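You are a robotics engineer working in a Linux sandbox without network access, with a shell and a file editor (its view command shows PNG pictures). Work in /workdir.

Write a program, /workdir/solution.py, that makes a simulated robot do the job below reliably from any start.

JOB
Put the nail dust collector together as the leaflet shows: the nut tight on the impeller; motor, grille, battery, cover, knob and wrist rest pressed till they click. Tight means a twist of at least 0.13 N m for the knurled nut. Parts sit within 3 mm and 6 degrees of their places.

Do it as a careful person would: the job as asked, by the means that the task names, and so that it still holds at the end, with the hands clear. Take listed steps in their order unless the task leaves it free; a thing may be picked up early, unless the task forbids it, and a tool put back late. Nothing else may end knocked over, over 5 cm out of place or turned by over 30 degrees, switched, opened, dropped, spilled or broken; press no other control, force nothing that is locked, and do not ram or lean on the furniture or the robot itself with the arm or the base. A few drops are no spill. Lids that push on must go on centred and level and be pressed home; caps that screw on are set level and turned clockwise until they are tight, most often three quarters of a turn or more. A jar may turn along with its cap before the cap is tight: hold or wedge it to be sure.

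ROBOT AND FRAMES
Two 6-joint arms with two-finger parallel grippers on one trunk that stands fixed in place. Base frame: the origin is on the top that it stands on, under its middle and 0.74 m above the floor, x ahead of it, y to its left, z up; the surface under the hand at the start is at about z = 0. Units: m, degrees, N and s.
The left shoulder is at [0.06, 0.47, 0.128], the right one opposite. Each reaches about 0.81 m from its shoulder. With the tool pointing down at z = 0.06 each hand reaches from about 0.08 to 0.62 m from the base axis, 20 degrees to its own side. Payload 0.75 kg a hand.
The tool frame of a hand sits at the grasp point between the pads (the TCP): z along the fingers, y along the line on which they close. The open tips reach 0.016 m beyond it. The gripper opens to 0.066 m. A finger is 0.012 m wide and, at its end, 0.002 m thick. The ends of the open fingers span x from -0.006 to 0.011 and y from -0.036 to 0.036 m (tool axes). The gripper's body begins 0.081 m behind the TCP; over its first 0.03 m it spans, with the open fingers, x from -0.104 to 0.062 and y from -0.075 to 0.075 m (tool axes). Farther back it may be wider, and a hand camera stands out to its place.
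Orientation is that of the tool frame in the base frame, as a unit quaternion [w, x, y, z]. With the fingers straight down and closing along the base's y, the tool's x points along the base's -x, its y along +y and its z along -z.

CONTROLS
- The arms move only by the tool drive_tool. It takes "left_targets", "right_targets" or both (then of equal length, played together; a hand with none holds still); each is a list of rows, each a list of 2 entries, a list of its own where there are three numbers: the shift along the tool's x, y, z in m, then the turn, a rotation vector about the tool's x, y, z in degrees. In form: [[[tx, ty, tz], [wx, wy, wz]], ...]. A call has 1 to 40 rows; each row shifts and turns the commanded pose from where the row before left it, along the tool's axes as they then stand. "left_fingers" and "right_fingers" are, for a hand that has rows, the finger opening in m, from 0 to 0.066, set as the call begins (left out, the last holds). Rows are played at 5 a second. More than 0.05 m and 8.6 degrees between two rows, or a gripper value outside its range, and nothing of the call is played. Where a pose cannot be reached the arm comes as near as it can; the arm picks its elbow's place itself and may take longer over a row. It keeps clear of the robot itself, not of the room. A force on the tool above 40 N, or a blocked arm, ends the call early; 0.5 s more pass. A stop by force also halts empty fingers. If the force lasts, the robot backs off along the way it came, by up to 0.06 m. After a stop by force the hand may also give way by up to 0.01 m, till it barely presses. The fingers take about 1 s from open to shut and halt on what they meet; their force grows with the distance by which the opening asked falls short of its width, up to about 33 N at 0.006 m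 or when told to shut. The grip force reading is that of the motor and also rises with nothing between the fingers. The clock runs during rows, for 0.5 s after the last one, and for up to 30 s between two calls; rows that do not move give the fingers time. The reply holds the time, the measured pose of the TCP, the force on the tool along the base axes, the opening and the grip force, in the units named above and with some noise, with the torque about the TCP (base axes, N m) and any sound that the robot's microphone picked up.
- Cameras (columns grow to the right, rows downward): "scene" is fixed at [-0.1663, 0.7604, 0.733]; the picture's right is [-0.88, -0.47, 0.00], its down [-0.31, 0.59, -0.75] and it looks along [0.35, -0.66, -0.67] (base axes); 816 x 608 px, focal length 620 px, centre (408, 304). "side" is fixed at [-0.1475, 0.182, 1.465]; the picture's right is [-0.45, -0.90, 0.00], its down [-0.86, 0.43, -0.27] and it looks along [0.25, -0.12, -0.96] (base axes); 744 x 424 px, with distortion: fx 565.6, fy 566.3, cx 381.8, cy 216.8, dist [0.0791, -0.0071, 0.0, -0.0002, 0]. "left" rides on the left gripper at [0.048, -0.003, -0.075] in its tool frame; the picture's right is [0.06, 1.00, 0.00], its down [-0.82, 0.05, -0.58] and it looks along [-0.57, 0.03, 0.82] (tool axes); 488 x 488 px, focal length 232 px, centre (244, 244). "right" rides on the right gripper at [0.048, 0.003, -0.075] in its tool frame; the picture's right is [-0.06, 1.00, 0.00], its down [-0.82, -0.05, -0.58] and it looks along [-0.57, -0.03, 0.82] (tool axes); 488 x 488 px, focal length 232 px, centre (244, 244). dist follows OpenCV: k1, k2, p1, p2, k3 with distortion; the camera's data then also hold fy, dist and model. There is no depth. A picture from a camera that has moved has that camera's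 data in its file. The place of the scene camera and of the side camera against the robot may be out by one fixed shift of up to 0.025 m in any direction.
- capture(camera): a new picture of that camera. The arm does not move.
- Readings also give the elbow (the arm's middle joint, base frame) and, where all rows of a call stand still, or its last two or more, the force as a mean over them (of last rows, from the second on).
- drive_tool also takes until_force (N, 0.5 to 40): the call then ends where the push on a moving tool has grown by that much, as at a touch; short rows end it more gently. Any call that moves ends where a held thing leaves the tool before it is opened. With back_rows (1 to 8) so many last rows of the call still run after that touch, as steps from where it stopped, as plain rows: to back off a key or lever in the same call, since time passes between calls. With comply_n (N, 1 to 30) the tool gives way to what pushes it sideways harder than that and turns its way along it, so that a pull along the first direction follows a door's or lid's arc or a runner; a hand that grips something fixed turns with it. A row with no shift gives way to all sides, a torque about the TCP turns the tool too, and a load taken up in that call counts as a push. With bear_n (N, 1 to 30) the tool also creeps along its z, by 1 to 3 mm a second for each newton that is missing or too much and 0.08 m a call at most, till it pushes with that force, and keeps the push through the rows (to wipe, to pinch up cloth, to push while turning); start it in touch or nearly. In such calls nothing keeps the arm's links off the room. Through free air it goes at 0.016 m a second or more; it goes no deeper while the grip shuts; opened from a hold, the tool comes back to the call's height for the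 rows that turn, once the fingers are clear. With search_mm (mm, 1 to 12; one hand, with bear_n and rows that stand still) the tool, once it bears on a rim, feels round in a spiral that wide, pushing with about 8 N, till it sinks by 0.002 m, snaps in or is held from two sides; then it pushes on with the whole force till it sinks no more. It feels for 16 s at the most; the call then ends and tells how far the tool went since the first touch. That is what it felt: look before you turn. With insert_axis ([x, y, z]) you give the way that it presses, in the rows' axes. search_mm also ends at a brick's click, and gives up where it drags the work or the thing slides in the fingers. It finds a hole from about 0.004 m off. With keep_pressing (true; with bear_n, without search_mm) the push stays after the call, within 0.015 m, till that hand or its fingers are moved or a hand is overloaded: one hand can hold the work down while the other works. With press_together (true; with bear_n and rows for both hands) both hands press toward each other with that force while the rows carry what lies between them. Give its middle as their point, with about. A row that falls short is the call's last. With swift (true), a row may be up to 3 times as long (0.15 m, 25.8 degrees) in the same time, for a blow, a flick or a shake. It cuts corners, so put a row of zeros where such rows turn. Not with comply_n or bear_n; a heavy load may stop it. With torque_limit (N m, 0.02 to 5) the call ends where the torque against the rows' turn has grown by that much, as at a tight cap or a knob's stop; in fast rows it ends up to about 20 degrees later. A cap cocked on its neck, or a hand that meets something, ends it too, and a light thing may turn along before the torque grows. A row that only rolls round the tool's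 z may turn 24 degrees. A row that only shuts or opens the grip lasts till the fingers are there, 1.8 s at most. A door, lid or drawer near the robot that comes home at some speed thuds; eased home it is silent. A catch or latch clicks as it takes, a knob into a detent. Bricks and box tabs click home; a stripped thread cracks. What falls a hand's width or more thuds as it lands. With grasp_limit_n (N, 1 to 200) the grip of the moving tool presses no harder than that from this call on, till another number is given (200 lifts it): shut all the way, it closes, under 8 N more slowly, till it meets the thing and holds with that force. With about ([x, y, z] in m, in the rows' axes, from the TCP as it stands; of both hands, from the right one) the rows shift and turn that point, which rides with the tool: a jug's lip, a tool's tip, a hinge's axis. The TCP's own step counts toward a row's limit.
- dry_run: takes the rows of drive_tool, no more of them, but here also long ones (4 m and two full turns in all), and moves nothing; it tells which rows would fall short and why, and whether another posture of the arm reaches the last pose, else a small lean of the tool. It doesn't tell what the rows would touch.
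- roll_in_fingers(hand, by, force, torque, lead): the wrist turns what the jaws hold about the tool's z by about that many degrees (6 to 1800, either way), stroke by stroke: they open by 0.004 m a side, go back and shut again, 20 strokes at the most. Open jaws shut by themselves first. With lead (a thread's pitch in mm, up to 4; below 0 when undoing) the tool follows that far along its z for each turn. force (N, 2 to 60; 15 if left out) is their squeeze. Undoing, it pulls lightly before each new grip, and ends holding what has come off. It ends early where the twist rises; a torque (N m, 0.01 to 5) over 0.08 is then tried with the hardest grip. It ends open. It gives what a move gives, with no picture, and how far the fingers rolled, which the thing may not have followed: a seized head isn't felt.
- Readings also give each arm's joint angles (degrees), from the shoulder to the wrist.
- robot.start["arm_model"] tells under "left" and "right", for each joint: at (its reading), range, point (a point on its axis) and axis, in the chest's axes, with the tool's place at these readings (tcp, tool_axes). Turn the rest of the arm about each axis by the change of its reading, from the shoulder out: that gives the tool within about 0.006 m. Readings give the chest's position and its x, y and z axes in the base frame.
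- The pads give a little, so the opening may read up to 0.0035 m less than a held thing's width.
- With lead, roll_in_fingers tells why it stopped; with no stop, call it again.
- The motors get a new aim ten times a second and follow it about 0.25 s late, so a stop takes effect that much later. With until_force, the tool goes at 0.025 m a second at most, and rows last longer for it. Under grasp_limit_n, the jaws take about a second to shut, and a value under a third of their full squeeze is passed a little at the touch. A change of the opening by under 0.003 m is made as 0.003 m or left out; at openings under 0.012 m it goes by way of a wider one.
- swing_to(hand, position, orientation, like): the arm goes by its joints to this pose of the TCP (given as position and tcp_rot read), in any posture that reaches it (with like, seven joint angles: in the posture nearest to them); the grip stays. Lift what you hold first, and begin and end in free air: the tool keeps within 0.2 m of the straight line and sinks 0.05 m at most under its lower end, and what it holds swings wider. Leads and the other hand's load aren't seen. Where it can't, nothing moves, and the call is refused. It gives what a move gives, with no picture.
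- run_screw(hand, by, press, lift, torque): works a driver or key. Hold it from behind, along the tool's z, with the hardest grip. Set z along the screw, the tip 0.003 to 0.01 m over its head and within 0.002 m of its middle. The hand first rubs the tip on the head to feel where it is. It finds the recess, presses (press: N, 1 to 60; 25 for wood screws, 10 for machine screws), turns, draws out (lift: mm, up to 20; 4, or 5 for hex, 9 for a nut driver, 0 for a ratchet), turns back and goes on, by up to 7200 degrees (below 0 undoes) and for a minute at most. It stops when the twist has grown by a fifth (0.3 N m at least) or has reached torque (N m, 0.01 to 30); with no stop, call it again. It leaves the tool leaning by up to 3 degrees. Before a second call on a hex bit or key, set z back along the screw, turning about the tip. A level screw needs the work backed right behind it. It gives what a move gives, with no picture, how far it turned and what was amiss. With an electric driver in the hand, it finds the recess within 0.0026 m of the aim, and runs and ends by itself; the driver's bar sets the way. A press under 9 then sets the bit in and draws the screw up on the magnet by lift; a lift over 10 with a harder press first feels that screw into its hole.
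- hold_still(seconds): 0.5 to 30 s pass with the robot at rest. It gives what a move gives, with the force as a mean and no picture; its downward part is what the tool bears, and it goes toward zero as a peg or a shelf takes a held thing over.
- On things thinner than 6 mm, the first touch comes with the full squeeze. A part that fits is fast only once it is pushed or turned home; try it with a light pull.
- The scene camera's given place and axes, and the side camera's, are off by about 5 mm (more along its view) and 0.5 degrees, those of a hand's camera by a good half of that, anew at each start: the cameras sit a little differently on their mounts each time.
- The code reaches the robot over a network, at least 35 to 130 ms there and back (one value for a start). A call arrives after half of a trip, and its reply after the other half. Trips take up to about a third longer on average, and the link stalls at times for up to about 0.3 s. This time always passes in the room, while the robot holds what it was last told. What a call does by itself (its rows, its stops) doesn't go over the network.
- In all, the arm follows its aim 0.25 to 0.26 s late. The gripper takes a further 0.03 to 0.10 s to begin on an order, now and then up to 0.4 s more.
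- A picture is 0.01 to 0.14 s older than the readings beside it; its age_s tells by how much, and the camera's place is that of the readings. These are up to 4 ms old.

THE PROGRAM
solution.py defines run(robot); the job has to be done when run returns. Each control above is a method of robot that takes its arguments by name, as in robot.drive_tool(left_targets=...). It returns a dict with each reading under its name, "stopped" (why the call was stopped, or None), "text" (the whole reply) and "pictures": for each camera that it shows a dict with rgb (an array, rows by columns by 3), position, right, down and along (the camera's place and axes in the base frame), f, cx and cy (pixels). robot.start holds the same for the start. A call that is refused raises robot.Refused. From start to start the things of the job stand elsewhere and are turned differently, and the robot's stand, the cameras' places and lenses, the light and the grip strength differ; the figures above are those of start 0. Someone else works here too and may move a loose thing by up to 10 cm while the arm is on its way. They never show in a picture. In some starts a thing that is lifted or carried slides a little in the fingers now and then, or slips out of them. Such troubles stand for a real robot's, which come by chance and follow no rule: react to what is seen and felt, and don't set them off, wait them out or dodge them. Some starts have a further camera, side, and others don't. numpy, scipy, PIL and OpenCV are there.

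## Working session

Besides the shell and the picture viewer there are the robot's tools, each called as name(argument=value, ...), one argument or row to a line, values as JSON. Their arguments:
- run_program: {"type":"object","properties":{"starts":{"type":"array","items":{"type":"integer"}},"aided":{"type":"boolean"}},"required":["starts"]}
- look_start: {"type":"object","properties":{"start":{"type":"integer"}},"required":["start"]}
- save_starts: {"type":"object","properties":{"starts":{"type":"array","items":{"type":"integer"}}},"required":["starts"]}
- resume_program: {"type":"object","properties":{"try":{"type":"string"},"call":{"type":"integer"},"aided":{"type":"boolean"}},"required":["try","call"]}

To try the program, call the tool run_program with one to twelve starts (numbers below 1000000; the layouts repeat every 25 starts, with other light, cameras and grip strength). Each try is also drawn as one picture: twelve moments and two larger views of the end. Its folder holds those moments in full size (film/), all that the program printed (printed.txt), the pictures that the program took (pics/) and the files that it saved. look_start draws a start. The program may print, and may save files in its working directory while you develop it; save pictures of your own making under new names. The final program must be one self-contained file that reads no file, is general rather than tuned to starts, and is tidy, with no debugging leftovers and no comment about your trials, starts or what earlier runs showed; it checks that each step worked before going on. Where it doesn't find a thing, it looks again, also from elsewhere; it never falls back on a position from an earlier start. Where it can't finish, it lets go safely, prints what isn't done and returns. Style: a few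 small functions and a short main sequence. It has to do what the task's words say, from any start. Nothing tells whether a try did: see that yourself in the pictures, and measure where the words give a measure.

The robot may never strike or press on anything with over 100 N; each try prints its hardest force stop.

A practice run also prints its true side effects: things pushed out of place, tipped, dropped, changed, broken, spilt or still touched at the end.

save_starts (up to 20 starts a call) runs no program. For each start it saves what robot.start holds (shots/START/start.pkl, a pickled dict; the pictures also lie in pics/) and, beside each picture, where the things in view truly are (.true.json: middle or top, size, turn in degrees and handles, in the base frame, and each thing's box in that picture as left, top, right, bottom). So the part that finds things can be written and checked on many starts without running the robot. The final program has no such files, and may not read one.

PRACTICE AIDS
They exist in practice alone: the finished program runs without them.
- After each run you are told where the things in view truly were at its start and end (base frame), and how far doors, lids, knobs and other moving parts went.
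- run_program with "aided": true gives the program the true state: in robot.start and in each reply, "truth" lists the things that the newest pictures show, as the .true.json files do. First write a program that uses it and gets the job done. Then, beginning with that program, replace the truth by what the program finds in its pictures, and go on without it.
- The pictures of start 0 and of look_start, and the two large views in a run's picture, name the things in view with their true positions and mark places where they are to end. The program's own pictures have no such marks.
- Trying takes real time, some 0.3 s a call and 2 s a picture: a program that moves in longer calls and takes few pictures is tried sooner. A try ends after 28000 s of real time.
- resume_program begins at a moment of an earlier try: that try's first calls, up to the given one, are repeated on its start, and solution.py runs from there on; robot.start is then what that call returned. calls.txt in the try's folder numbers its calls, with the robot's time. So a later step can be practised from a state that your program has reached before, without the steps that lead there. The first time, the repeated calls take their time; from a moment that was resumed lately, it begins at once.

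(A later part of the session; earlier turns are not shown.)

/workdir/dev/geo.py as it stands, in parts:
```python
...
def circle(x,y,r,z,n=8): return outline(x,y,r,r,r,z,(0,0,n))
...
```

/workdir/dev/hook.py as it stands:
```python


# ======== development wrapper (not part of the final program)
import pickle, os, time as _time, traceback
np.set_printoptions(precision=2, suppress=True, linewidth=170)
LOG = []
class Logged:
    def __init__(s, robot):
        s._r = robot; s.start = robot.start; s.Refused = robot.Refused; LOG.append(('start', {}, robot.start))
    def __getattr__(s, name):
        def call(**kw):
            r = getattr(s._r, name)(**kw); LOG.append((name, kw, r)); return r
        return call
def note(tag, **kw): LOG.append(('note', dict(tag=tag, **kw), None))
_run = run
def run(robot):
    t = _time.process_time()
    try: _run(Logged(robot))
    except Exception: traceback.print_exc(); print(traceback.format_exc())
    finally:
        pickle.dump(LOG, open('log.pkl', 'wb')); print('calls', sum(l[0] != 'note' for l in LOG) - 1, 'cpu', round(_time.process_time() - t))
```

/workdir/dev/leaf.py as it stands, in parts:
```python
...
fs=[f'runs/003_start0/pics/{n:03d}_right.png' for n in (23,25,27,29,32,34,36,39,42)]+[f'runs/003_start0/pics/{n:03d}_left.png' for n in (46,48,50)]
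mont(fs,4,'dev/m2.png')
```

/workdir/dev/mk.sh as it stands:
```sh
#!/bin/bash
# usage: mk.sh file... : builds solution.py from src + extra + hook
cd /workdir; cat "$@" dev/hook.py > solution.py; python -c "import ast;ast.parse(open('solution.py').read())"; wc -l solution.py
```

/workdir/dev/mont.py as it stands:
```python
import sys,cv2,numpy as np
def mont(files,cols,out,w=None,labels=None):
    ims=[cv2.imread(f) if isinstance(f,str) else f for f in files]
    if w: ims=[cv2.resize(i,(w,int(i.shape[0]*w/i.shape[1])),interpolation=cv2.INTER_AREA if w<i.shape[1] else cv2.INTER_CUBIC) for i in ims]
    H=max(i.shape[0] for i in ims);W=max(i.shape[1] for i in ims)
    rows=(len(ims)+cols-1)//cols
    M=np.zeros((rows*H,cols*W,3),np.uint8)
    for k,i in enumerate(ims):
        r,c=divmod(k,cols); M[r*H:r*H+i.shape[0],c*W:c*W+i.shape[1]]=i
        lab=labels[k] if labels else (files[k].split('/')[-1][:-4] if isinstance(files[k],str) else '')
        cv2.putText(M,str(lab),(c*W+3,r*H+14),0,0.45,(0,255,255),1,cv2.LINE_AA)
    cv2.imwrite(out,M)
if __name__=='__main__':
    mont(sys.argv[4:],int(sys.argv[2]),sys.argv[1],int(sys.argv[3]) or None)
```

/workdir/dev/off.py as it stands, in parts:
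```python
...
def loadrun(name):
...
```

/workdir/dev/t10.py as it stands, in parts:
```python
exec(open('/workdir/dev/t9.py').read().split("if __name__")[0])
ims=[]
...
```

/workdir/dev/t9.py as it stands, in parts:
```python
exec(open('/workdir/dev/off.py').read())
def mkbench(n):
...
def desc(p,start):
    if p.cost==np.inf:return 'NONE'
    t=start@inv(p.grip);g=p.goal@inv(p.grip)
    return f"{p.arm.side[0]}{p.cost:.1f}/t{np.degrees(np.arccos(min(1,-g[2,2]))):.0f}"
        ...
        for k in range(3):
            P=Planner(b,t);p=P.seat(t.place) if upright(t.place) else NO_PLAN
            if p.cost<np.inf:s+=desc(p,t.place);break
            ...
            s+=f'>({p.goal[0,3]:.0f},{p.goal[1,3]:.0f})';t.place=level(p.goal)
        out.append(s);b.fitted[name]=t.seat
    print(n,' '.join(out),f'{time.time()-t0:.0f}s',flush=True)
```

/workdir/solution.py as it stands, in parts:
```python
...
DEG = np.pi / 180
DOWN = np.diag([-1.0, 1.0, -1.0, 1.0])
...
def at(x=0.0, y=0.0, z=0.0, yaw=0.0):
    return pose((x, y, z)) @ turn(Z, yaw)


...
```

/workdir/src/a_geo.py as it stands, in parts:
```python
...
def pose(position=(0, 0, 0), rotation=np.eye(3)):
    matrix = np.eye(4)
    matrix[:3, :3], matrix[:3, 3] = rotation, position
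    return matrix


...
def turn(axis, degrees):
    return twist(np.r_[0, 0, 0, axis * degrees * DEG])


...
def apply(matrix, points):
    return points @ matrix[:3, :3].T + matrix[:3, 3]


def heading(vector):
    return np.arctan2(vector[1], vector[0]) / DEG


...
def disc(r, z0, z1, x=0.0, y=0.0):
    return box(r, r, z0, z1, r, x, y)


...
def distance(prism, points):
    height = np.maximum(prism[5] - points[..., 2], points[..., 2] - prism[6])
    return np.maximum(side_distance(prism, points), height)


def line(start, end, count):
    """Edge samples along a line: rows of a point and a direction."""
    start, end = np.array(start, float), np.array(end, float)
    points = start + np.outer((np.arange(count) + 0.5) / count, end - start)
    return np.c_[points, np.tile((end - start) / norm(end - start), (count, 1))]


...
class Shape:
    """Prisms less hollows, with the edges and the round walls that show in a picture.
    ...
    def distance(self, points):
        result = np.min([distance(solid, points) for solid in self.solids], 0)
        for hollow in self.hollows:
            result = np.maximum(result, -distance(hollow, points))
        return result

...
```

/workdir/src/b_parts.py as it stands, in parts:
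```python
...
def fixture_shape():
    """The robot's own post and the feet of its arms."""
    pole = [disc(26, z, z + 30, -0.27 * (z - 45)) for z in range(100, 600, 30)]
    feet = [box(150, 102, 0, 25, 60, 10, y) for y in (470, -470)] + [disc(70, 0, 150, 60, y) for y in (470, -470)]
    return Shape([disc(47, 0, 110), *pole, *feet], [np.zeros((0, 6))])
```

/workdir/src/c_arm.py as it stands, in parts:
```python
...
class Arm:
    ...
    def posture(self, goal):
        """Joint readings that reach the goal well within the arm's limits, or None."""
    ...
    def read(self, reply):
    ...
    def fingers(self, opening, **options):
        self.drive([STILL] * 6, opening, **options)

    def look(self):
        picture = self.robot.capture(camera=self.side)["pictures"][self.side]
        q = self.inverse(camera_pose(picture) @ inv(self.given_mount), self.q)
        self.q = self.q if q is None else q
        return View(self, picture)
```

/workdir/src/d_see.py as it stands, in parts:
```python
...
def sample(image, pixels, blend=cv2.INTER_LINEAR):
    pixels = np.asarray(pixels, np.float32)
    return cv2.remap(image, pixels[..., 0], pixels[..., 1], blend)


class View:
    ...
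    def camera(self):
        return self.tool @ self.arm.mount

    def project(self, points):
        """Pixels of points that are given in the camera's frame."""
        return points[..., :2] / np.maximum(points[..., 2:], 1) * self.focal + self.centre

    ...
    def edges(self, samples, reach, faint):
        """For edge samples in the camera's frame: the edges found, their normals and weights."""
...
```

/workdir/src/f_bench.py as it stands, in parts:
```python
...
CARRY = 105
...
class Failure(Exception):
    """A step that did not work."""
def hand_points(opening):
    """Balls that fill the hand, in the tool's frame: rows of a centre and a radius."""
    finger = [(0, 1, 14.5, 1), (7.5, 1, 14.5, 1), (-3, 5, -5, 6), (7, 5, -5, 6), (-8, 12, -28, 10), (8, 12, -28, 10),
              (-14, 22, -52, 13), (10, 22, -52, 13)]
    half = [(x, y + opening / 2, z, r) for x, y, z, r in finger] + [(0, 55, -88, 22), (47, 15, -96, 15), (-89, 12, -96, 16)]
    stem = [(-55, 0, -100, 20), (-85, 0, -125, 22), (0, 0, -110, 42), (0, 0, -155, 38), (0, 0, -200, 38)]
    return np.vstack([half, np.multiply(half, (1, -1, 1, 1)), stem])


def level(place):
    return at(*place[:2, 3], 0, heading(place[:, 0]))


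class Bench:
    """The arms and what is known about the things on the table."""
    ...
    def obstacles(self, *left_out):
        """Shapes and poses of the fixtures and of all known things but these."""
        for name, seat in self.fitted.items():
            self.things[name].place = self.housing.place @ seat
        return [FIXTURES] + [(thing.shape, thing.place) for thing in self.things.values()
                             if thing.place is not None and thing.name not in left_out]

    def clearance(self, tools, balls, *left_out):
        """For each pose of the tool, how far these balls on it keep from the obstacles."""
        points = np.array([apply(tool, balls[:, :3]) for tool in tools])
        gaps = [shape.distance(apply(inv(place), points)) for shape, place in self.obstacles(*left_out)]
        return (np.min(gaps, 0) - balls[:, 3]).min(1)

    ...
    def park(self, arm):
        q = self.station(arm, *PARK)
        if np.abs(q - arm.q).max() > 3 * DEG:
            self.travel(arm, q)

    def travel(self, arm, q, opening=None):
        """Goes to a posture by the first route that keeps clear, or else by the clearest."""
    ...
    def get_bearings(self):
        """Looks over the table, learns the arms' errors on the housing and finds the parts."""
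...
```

View /workdir/dev/m.png

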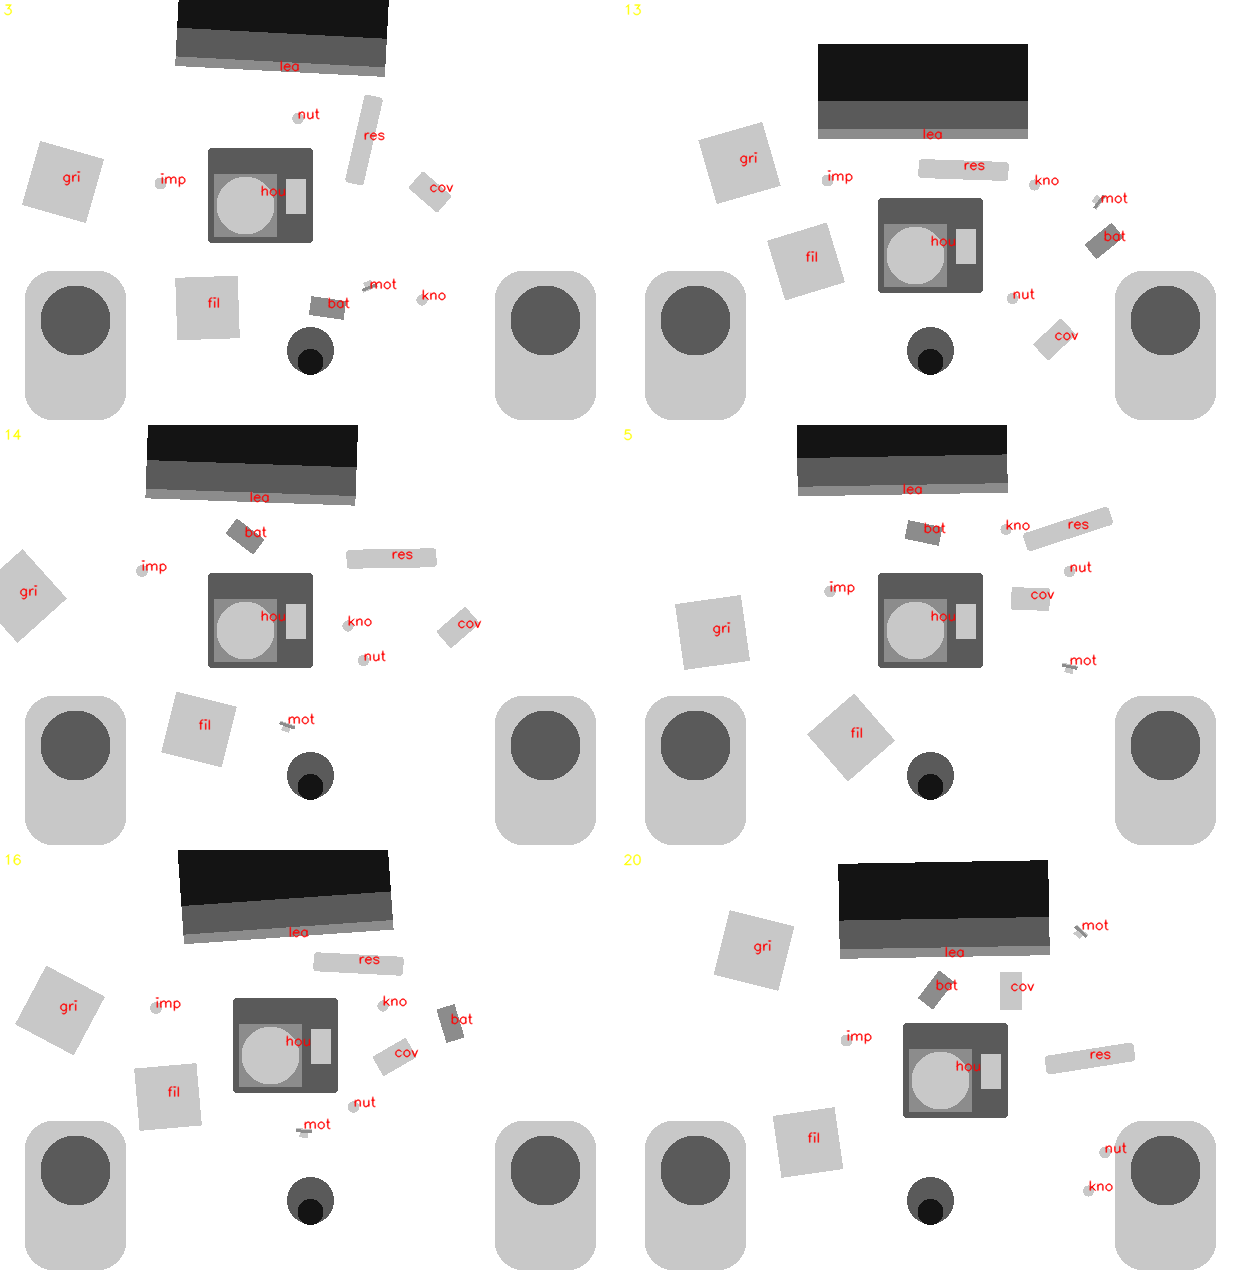

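```bash
cd /workdir; cat > dev/x2.py <<'E'
def run(robot):
    b = Bench(robot); b.get_bearings()
    T = {t['name'].split()[-1].replace('pack','battery'): t for t in robot.start['truth']}
    for k, t in b.things.items():
        if k in T: print(k, None if t.place is None else (t.place[:2, 3] - np.array(T[k]['centre'][:2]) * 1e3).round(), end='; ')
    note('cal', o=[a.offset for a in b.arms], m=[a.mount for a in b.arms], H=b.housing.place)
    L, R = b.arms
    b.travel(L, L.posture(at(250, 170, 220, -90) @ turn(Y, -50) @ DOWN))
    for yaw in (90, 0):
        b.travel(R, R.posture(at(250, -30, 190, yaw) @ DOWN))
        for o in (66, 48, 30, 0):
            R.fingers(o); L.look(); note('hand', tool=R.tool, o=R.opening)
    b.park(R)
    for x, y, z, yaw in ((0, 200, 140, -90), (130, 170, 150, -130), (60, 200, 280, -100)):
        b.travel(L, L.posture(at(x, y, z, yaw) @ turn(Y, -45) @ DOWN)); L.look(); note('post')
E
dev/mk.sh src/[a-f]*.py dev/x2.py
```

```text
909 solution.py
```

run_program(
  starts=[4],
  aided=true,
)

```text
start 4: the program ran to its end; ended at 205 s after 76 calls; force stops 0; side effects: none; picture: runs/008_start4/film.png
truly, at the start (base frame, m): fan impeller middle [0.226, 0.255, 0.006], turned -94.0 degrees; pleated filter middle [-0.036, 0.271, 0.013], turned -37.0 degrees; fan motor middle [0.093, -0.333, 0.015], turned 89.0 degrees; knurled nut middle [0.082, -0.102, 0.005], turned 161.0 degrees; intake grille middle [0.256, 0.433, 0.009], turned 25.0 degrees; battery pack middle [0.006, -0.273, 0.021], turned -72.0 degrees; battery cover middle [0.187, -0.216, 0.008], turned 5.0 degrees; fan knob middle [-0.094, -0.042, 0.008], turned 54.0 degrees; wrist rest middle [0.375, -0.237, 0.013], turned -173.0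 degrees; dust collector housing middle [0.16, 0.05, 0.041], turned -90.0 degrees; dust collector leaflet middle [0.496, 0.127, 0.133], turned -94.0 degrees
truly, at the end (base frame, m): fan impeller middle [0.226, 0.255, 0.006], turned -94.0 degrees; pleated filter middle [-0.036, 0.271, 0.013], turned -37.0 degrees; fan motor middle [0.093, -0.333, 0.015], turned 89.0 degrees; knurled nut middle [0.082, -0.102, 0.005], turned 161.0 degrees; intake grille middle [0.256, 0.433, 0.009], turned 25.0 degrees; battery pack middle [0.006, -0.273, 0.021], turned -72.0 degrees; battery cover middle [0.187, -0.216, 0.008], turned 5.0 degrees; fan knob middle [-0.094, -0.042, 0.008], turned 54.0 degrees; wrist rest middle [0.375, -0.237, 0.013], turned -173.0 degrees; dust collector housing middle [0.16, 0.05, 0.041], turned -90.0 degrees
housing [ 1. -1.]; leaflet [-90.   3.]; motor [  1. -21.]; impeller [ 4. -2.]; nut [-0. -1.]; filter [ 2. -0.]; grille [ 6. -1.]; battery [ 2. -1.]; cover [ 3. -1.]; knob [ 1. -0.]; rest [ 2. -0.]; calls 76 cpu 68
```

```bash
cd /workdir; cat > dev/t11.py <<'E'
exec(open('/workdir/dev/off.py').read())
L,arms,V=loadrun('008_start4')
c=[l[1] for l in L if l[0]=='note' and l[1]['tag']=='cal'][0]
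for a,o,m in zip(arms.values(),c['o'],c['m']):a.offset=o;a.mount=m
N=[l[1] for l in L if l[0]=='note' and l[1]['tag']=='hand']
ims=[]
for v,n in zip([v for v in V if v.tag=='hand'],N):
    # rectify onto the vertical plane through the tool
    T=n['tool'];ax=1 if abs(T[0,1])>.7 else 0
    s=3;u,w=np.meshgrid(np.arange(-110,110,1/s),np.arange(-150,30,1/s));P=np.zeros(u.shape+(3,));P[...,ax]=u;P[...,2]=w
    im=np.uint8(255*(np.clip(sample(v.rgb,v.project(apply(inv(v.camera)@T,P)),cv2.INTER_CUBIC),0,255)/255)**.6)[...,::-1].copy()
    for b in hand_points(n['o']):cv2.circle(im,(int((b[ax]+110)*s),int((b[2]+150)*s)),int(b[3]*s),(0,0,255),1,cv2.LINE_AA)
    for g in range(-100,101,20):cv2.putText(im,str(g),((g+110)*s-10,535),0,.35,(0,255,255));cv2.line(im,((g+110)*s,515),((g+110)*s,525),(0,255,255))
    ims.append(im)
mont([ims[k] for k in(0,1,2,3,4,6)],2,'dev/m.png',None,[round(N[k]['o']) for k in(0,1,2,3,4,6)])
ims=[]
for v in [v for v in V if v.tag=='post']:
    d=v.camera[:3,3]*(1,1,0);d/=norm(d);e=np.cross(Z,d);s=2;u,w=np.meshgrid(np.arange(-110,110,1/s),np.arange(260,-40,-1/s));P=u[...,None]*e+w[...,None]*Z
    im=np.uint8(255*(np.clip(sample(v.rgb,v.project(apply(inv(v.camera),P)),cv2.INTER_CUBIC),0,255)/255)**.6)[...,::-1].copy()
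    D=FIXTURES[0].distance(P);im[np.abs(D)<.3]=(0,0,255);ims.append(im)
mont(ims,3,'dev/m2.png')
E
python dev/t11.py
```

```text
(no output)
```

View /workdir/dev/m.png

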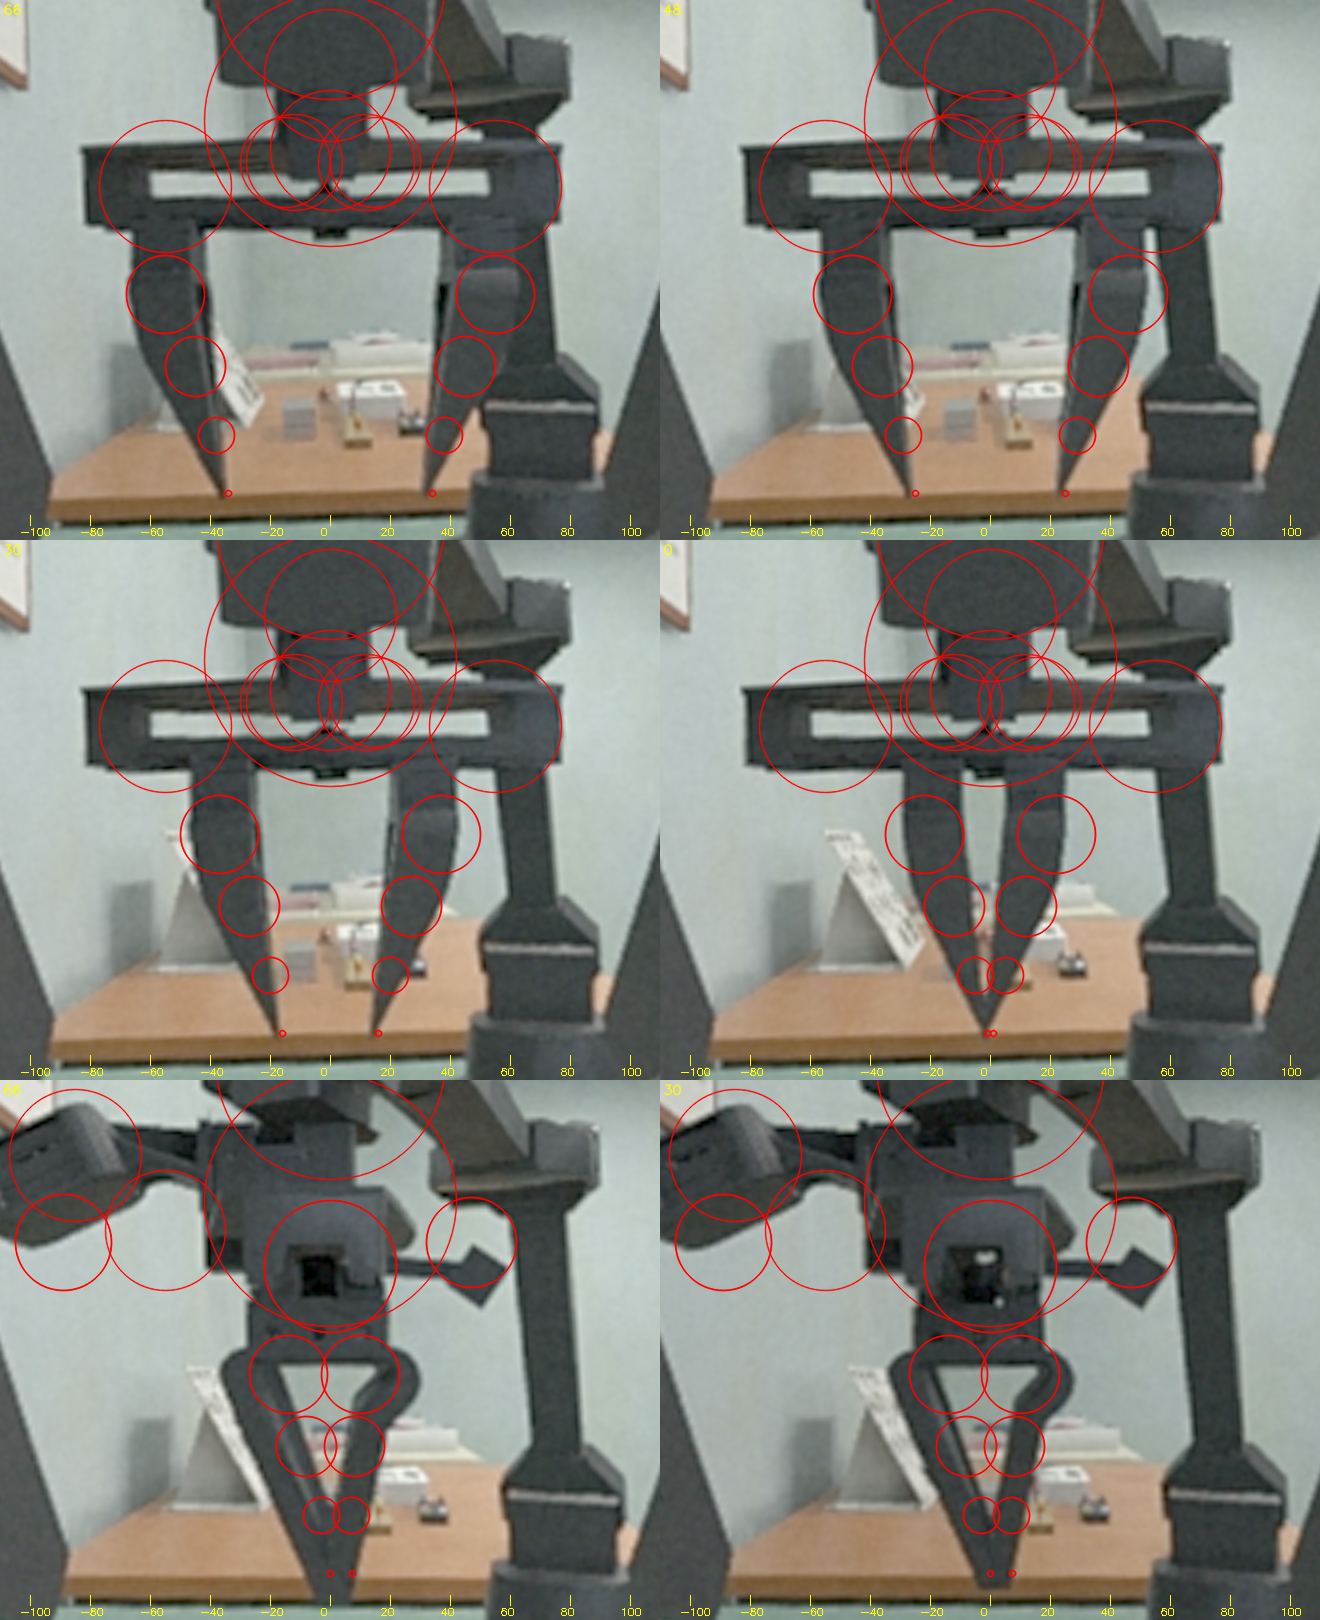

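View /workdir/dev/m2.png

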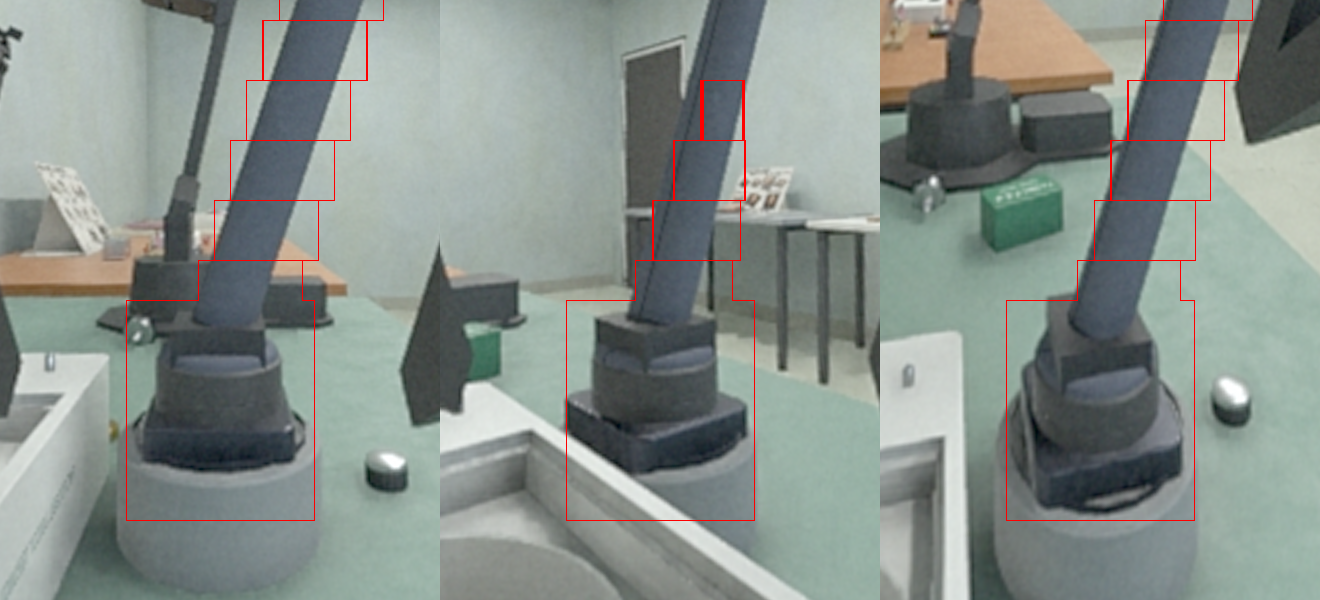

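```bash
cd /workdir; python - <<'E'
s=open('src/b_parts.py').read()
s=s.replace("pole = [disc(26, z, z + 30, -0.27 * (z - 45)) for z in range(100, 600, 30)]","pole = [disc(22, z, z + 25, -0.33 * (z - 88)) for z in range(100, 500, 25)]")
s=s.replace("Shape([disc(47, 0, 110), *pole, *feet]","Shape([disc(50, 0, 60), disc(33, 0, 105), *pole, *feet]")
open('src/b_parts.py','w').write(s)
s=open('src/f_bench.py').read()
a=s.index('    finger = [(0, 1, 14.5');b=s.index('    return np.vstack([half, np.multiply')
s=s[:a]+'''    finger = [(0, 1, 14.5, 1), (7.5, 1, 14.5, 1), (-3, 4, -5, 5), (7, 4, -5, 5), (-10, 11, -28, 10), (7, 11, -28, 10),
              (-17, 16, -52, 12), (13, 16, -52, 12), (-3, 14, -68, 14)]
    half = [(x, y + opening / 2, z, r) for x, y, z, r in finger] + [(-3, 59, -89, 19), (-3, 30, -89, 19), (-92, 12, -115, 20)]
    stem = [(48, 0, -90, 14), (-60, 0, -130, 18), (-8, 0, -115, 34), (0, 0, -155, 38), (0, 0, -200, 38)]
'''+s[b:]
open('src/f_bench.py','w').write(s)
E
cat > src/g_plan.py <<'E'


# ---------------------------------------------------------------- planning

Plan = namedtuple("Plan", "cost arm grip goal")
NO_PLAN = Plan(np.inf, None, None, None)
TILTS = (0, -12, 12, -24, 24, -36)
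RIGHTING = [(0, -64, 14), (0, -79, 29), (0, -90, 40), (180, 49, 14), (180, 64, 29), (180, 77, 40)]


def upright(place):
    return place[2, 2] > 0.9


def turns(period):
    return [at(yaw=yaw) for yaw in np.arange(0, 360, period or 15)]


def cheapest(plans):
    return min(plans, key=lambda plan: plan.cost, default=NO_PLAN)


def grip_on(tips):
    """The pose of a thing in the tool, from the pose of the fingertips on it."""
    return inv(tips @ DOWN @ at(-2.5, 0, -15.5))


class Planner:
    """Chooses the arm, the grip and the way for one thing."""

    def __init__(self, bench, thing):
        self.bench, self.thing, self.strains = bench, thing, {}

    def strain(self, arm, place, grip):
        """How awkward it is to hold the thing at this place and over it; infinite if it can't be done."""
        tool = place @ inv(grip)
        key = (arm.side, *np.round(tool[:3].ravel() + 0.0003, 2))
        if key not in self.strains:
            self.strains[key] = np.inf
            tools = [at(z=z) @ tool for z in np.linspace(0, CARRY - place[2, 3], 5)]
            q = arm.posture(tool)
            if q is not None and arm.posture(tools[-1]) is not None:
                balls = hand_points(self.thing.width + 12)
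                room = self.bench.clearance(tools + [tool @ at(z=-90)], balls + (0, 0, 0, 9) * (balls[:, 3:] > 6), self.thing.name)
                if room.min() > -5:
                    stretch = max(0, norm(apply(tool, -200 * Z) - arm.pivots[1]) - 530) / 60
                    self.strains[key] = max(0, 1 - room.min() / 5) ** 2 + (q[5] / 2) ** 2 + q[3] ** 2 + stretch
        return self.strains[key]

    def best(self, start, goals, grips, extra):
        picks = [(extra + self.strain(arm, start, grip), arm, grip) for arm in self.bench.arms for grip in grips]
        return cheapest(Plan(cost + self.strain(arm, goal, grip), arm, grip, goal)
                        for cost, arm, grip in picks if cost < np.inf for goal in goals)

    def carry(self, start, goal, period=30, tilts=TILTS):
        """The best plan from the start to the goal, where the thing may be turned by this period."""
        thing, plan = self.thing, NO_PLAN
        goals = [goal @ spin for spin in turns(period)]
        for tilt in tilts:
            if abs(tilt) / 12 < plan.cost:
                tips = at(z=thing.grip + 5 * abs(np.sin(tilt * DEG)))
                grips = [grip_on(tips @ spin @ turn(Y, tilt)) for spin in turns(0 if thing.round else 180)]
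                plan = cheapest([plan, self.best(start, goals, grips, abs(tilt) / 12)])
        return plan

    def seat(self, start):
        thing = self.thing
        goal = level(self.bench.housing.place) @ thing.seat @ at(z=thing.proud)
        return self.carry(start, goal, thing.lies[-1].period, (0,) if thing.name == "nut" else TILTS)

    def tip(self, start, spot, ways):
        """The best plan to take a thing that lies on its side to the spot, leaning in one of these ways."""
        plans = []
        for yaw, tilt, lean in ways:
            foot = -apply(turn(Y, lean), self.thing.shape.edges[:, :3])[:, 2].min()
            goals = [spot @ spin @ at(z=foot) @ turn(Y, lean) for spin in turns(30)]
            grip = grip_on(at(z=5, yaw=yaw) @ turn(Y, tilt) @ at(z=-7))
            plans.append(self.best(start, goals, [grip], lean / 15))
        return cheapest(plans)

    def right(self, start, spot):
        return self.tip(start, spot, RIGHTING)

    def shift(self, start, spot):
        return self.tip(start, spot, [(yaw, tilt + side, 94) for yaw, side in ((0, -94), (180, 94)) for tilt in (0, -20, 20)])

    def free_spots(self):
        """Clear places on the table, those on the thing's way to the housing first."""
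        spots = np.array([(x, y, 8) for x in range(-60, 440, 25) for y in range(-450, 451, 25)], float)
        room = self.bench.clearance([pose(spot) for spot in spots], np.zeros((1, 4)), self.thing.name)
        way = norm(spots - self.thing.place[:3, 3], axis=1) + 0.7 * norm(spots - self.bench.housing.place[:3, 3], axis=1)
        order = np.argsort(way - 3 * np.minimum(room, 80))
        return [at(*spots[k, :2]) for k in order if room[k] > self.thing.shape.radius + 25]

    def via(self, first, then):
        """The best plan of the first kind to a free spot from which there is one of the second kind."""
        start, plans = self.thing.place, []
        if first(start, level(start)).cost < np.inf:
            for spot in self.free_spots():
                plan = first(start, spot)
                if plan.cost < np.inf and (onward := then(plan.goal).cost) < np.inf:
                    plans.append(plan._replace(cost=plan.cost + onward + 0.1 * len(plans)))
                if len(plans) == 5:
                    break
        return cheapest(plans)

    def next_leg(self):
        """The next plan on the thing's way, and whether it ends at its seat."""
        start = self.thing.place
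        if upright(start):
            plan = self.seat(start)
            if plan.cost < np.inf:
                return plan, True
        plan = self.via(self.carry if upright(start) else self.right, lambda goal: self.seat(level(goal)))
        if plan.cost == np.inf and not upright(start):
            plan = self.via(self.shift, lambda goal: self.right(goal, level(goal)))
        if plan.cost == np.inf:
            raise Failure("no hand can get at it")
        return plan, False
E
python - <<'E'
s=open('/workdir/dev/t9.py').read()
a=s.index("            P=Planner(b,t)");b=s.index("        out.append")
s=s[:a]+'''            try:p,fin=Planner(b,t).next_leg()
            except Failure:s+='NONE';break
            s+=desc(p,t.place)
            if fin:break
            s+=f'>({p.goal[0,3]:.0f},{p.goal[1,3]:.0f})';t.place=level(p.goal) if p.goal[2,2]>.5 else p.goal
'''+s[b:]
open('/workdir/dev/t9.py','w').write(s)
E
export OMP_NUM_THREADS=1; (timeout 500 python dev/t9.py 3 13 14 16 17 18 > /tmp/a.txt 2>&1 &) ; timeout 500 python dev/t9.py 19 20 21 22 23 24 > /tmp/b.txt 2>&1; sleep 30; cat /tmp/a.txt /tmp/b.txt
```

```text
3 mot:r6.5/t50>(190,-75)l2.9/t0 imp:l0.3/t0 nut:l4.1/t24>(415,275)l1.0/t0 fil:l0.1/t0 gri:l0.0/t0 bat:r4.8/t24 cov:r1.3/t0 kno:r0.7/t0 res:r5.3/t36 32s
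13 mot:r5.3/t50>(315,-300)r2.3/t0 imp:l0.3/t0 nut:r1.1/t0 fil:l0.0/t0 gri:l0.1/t0 bat:r1.3/t0 cov:r0.6/t0 kno:r0.2/t0 res:NONE 13s
14 mot:l10.6/t0>(140,50)l6.2/t35>(140,50)l2.3/t0 imp:l0.3/t0 nut:r1.5/t0>(165,-50)l1.2/t0 fil:l0.0/t0 gri:l0.1/t0 bat:l1.6/t0 cov:r1.9/t0 kno:r0.6/t0 res:r5.4/t36 31s
16 mot:l8.0/t37>(140,75)l2.3/t0 imp:l0.3/t0 nut:r1.2/t0>(140,-25)l1.0/t0 fil:l0.3/t0 gri:l0.0/t0 bat:r0.8/t0 cov:r0.9/t0 kno:r0.2/t0 res:r3.2/t24 22s
17 mot:r11.3/t20>(140,-100)r5.5/t35>(140,-100)r2.3/t0 imp:l2.0/t12 nut:r1.0/t0 fil:l2.0/t12 gri:l1.6/t12 bat:r1.0/t0 cov:r1.0/t0 kno:r0.2/t0 res:r0.1/t0 24s
18 mot:r9.4/t0>(315,-225)r5.2/t35>(290,-250)r2.3/t0 imp:l0.4/t0 nut:r1.0/t0 fil:l0.3/t0 gri:l0.3/t0 bat:r0.7/t0 cov:r0.8/t0 kno:r0.5/t0 res:r0.2/t0 20s
19 mot:r5.6/t35>(315,-375)r2.3/t0 imp:l2.0/t12 nut:r2.0/t12>(140,-275)r1.0/t0 fil:l1.8/t12 gri:l1.6/t12 bat:r0.6/t0 cov:r0.4/t0 kno:r0.3/t0 res:r0.2/t0 18s
20 mot:r10.2/t20>(415,-300)r5.4/t37>(415,-300)r2.3/t0 imp:l0.4/t0 nut:r2.0/t12>(115,-275)r1.0/t0 fil:l0.3/t0 gri:l0.3/t0 bat:l8.0/t24>(215,125)r5.0/t24 cov:r0.6/t0 kno:r0.2/t0 res:r0.4/t0 34s
21 mot:r12.8/t35>(290,-150)r6.1/t12 imp:l0.3/t0 nut:r2.1/t0>(115,0)l1.5/t0 fil:l0.0/t0 gri:l0.0/t0 bat:r1.3/t0 cov:r1.0/t0 kno:r0.2/t0 res:r2.1/t12 47s
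22 mot:r5.9/t35>(90,-225)r2.8/t0 imp:l0.3/t0 nut:r1.6/t0 fil:l0.2/t0 gri:l0.0/t0 bat:r1.1/t0 cov:r0.5/t0 kno:r1.3/t12 res:r2.6/t12 16s
23 mot:l10.0/t35>(240,-125)l7.2/t24 imp:l0.3/t0 nut:l4.3/t24>(-60,100)l1.6/t0 fil:l0.0/t0 gri:l0.0/t0 bat:l0.8/t0 cov:r1.3/t0 kno:r1.3/t12 res:r2.6/t24 26s
24 mot:r7.4/t37>(165,-150)r2.8/t0 imp:l0.3/t0 nut:r1.7/t0 fil:l0.2/t0 gri:l0.0/t0 bat:r0.8/t0 cov:r0.5/t0 kno:r0.2/t0 res:r1.7/t12 14s
```

```bash
cd /workdir; cat > dev/t12.py <<'E'
exec(open('/workdir/dev/t9.py').read().split("if __name__")[0])
n=int(sys.argv[1]);b=mkbench(n);t=b.things[sys.argv[2]];print(t.place[:3,3],heading(t.place[:,0]))
for a in b.arms:
  for yaw in(0,180):
    for tilt in(0,-24,24):
        tool=t.place@inv(grip_on(at(z=t.grip,yaw=yaw)@turn(Y,tilt)));q=a.posture(tool);balls=hand_points(t.width+12)
        g=np.array([sh.distance(apply(inv(pl)@tool,balls[:,:3]))-balls[:,3] for sh,pl in b.obstacles(t.name)]);i,j=np.unravel_index(g.argmin(),g.shape)
        print(a.side,yaw,tilt,None if q is None else (q/DEG).round(),g.min().round(1),i,balls[j])
E
python dev/t12.py 13 rest
```

```text
[361. -66.   0.] 88.0
left 0 0 None 2.7 1 [ 13.  41. -52.  12.]
left 0 -24 None 2.0 1 [ -3.  39. -68.  14.]
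left 0 24 [ 56.  45.  63.  18.  53. 135.] 3.6 1 [ 13.  41. -52.  12.]
left 180 0 None 2.3 1 [-17. -41. -52.  12.]
left 180 -24 [ 56.  46.  61.  17.  54. -44.] 3.4 1 [-17. -41. -52.  12.]
left 180 24 None 2.4 1 [ 13. -41. -52.  12.]
right 0 0 [ 53.  37.  75.  -0.  68. -35.] 2.7 1 [ 13.  41. -52.  12.]
right 0 -24 [ 47.  26.  97.  24.  40. -58.] 2.0 1 [ -3.  39. -68.  14.]
right 0 24 [ 58.  57.  42. -12. 103. -30.] 3.6 1 [ 13.  41. -52.  12.]
right 180 0 [ 53.  36.  76.   0.  67. 145.] 2.3 1 [-17. -41. -52.  12.]
right 180 -24 [ 58.  55.  44. -12. 102. 150.] 3.4 1 [-17. -41. -52.  12.]
right 180 24 [ 47.  26.  98.  25.  40. 121.] 2.4 1 [ 13. -41. -52.  12.]
```

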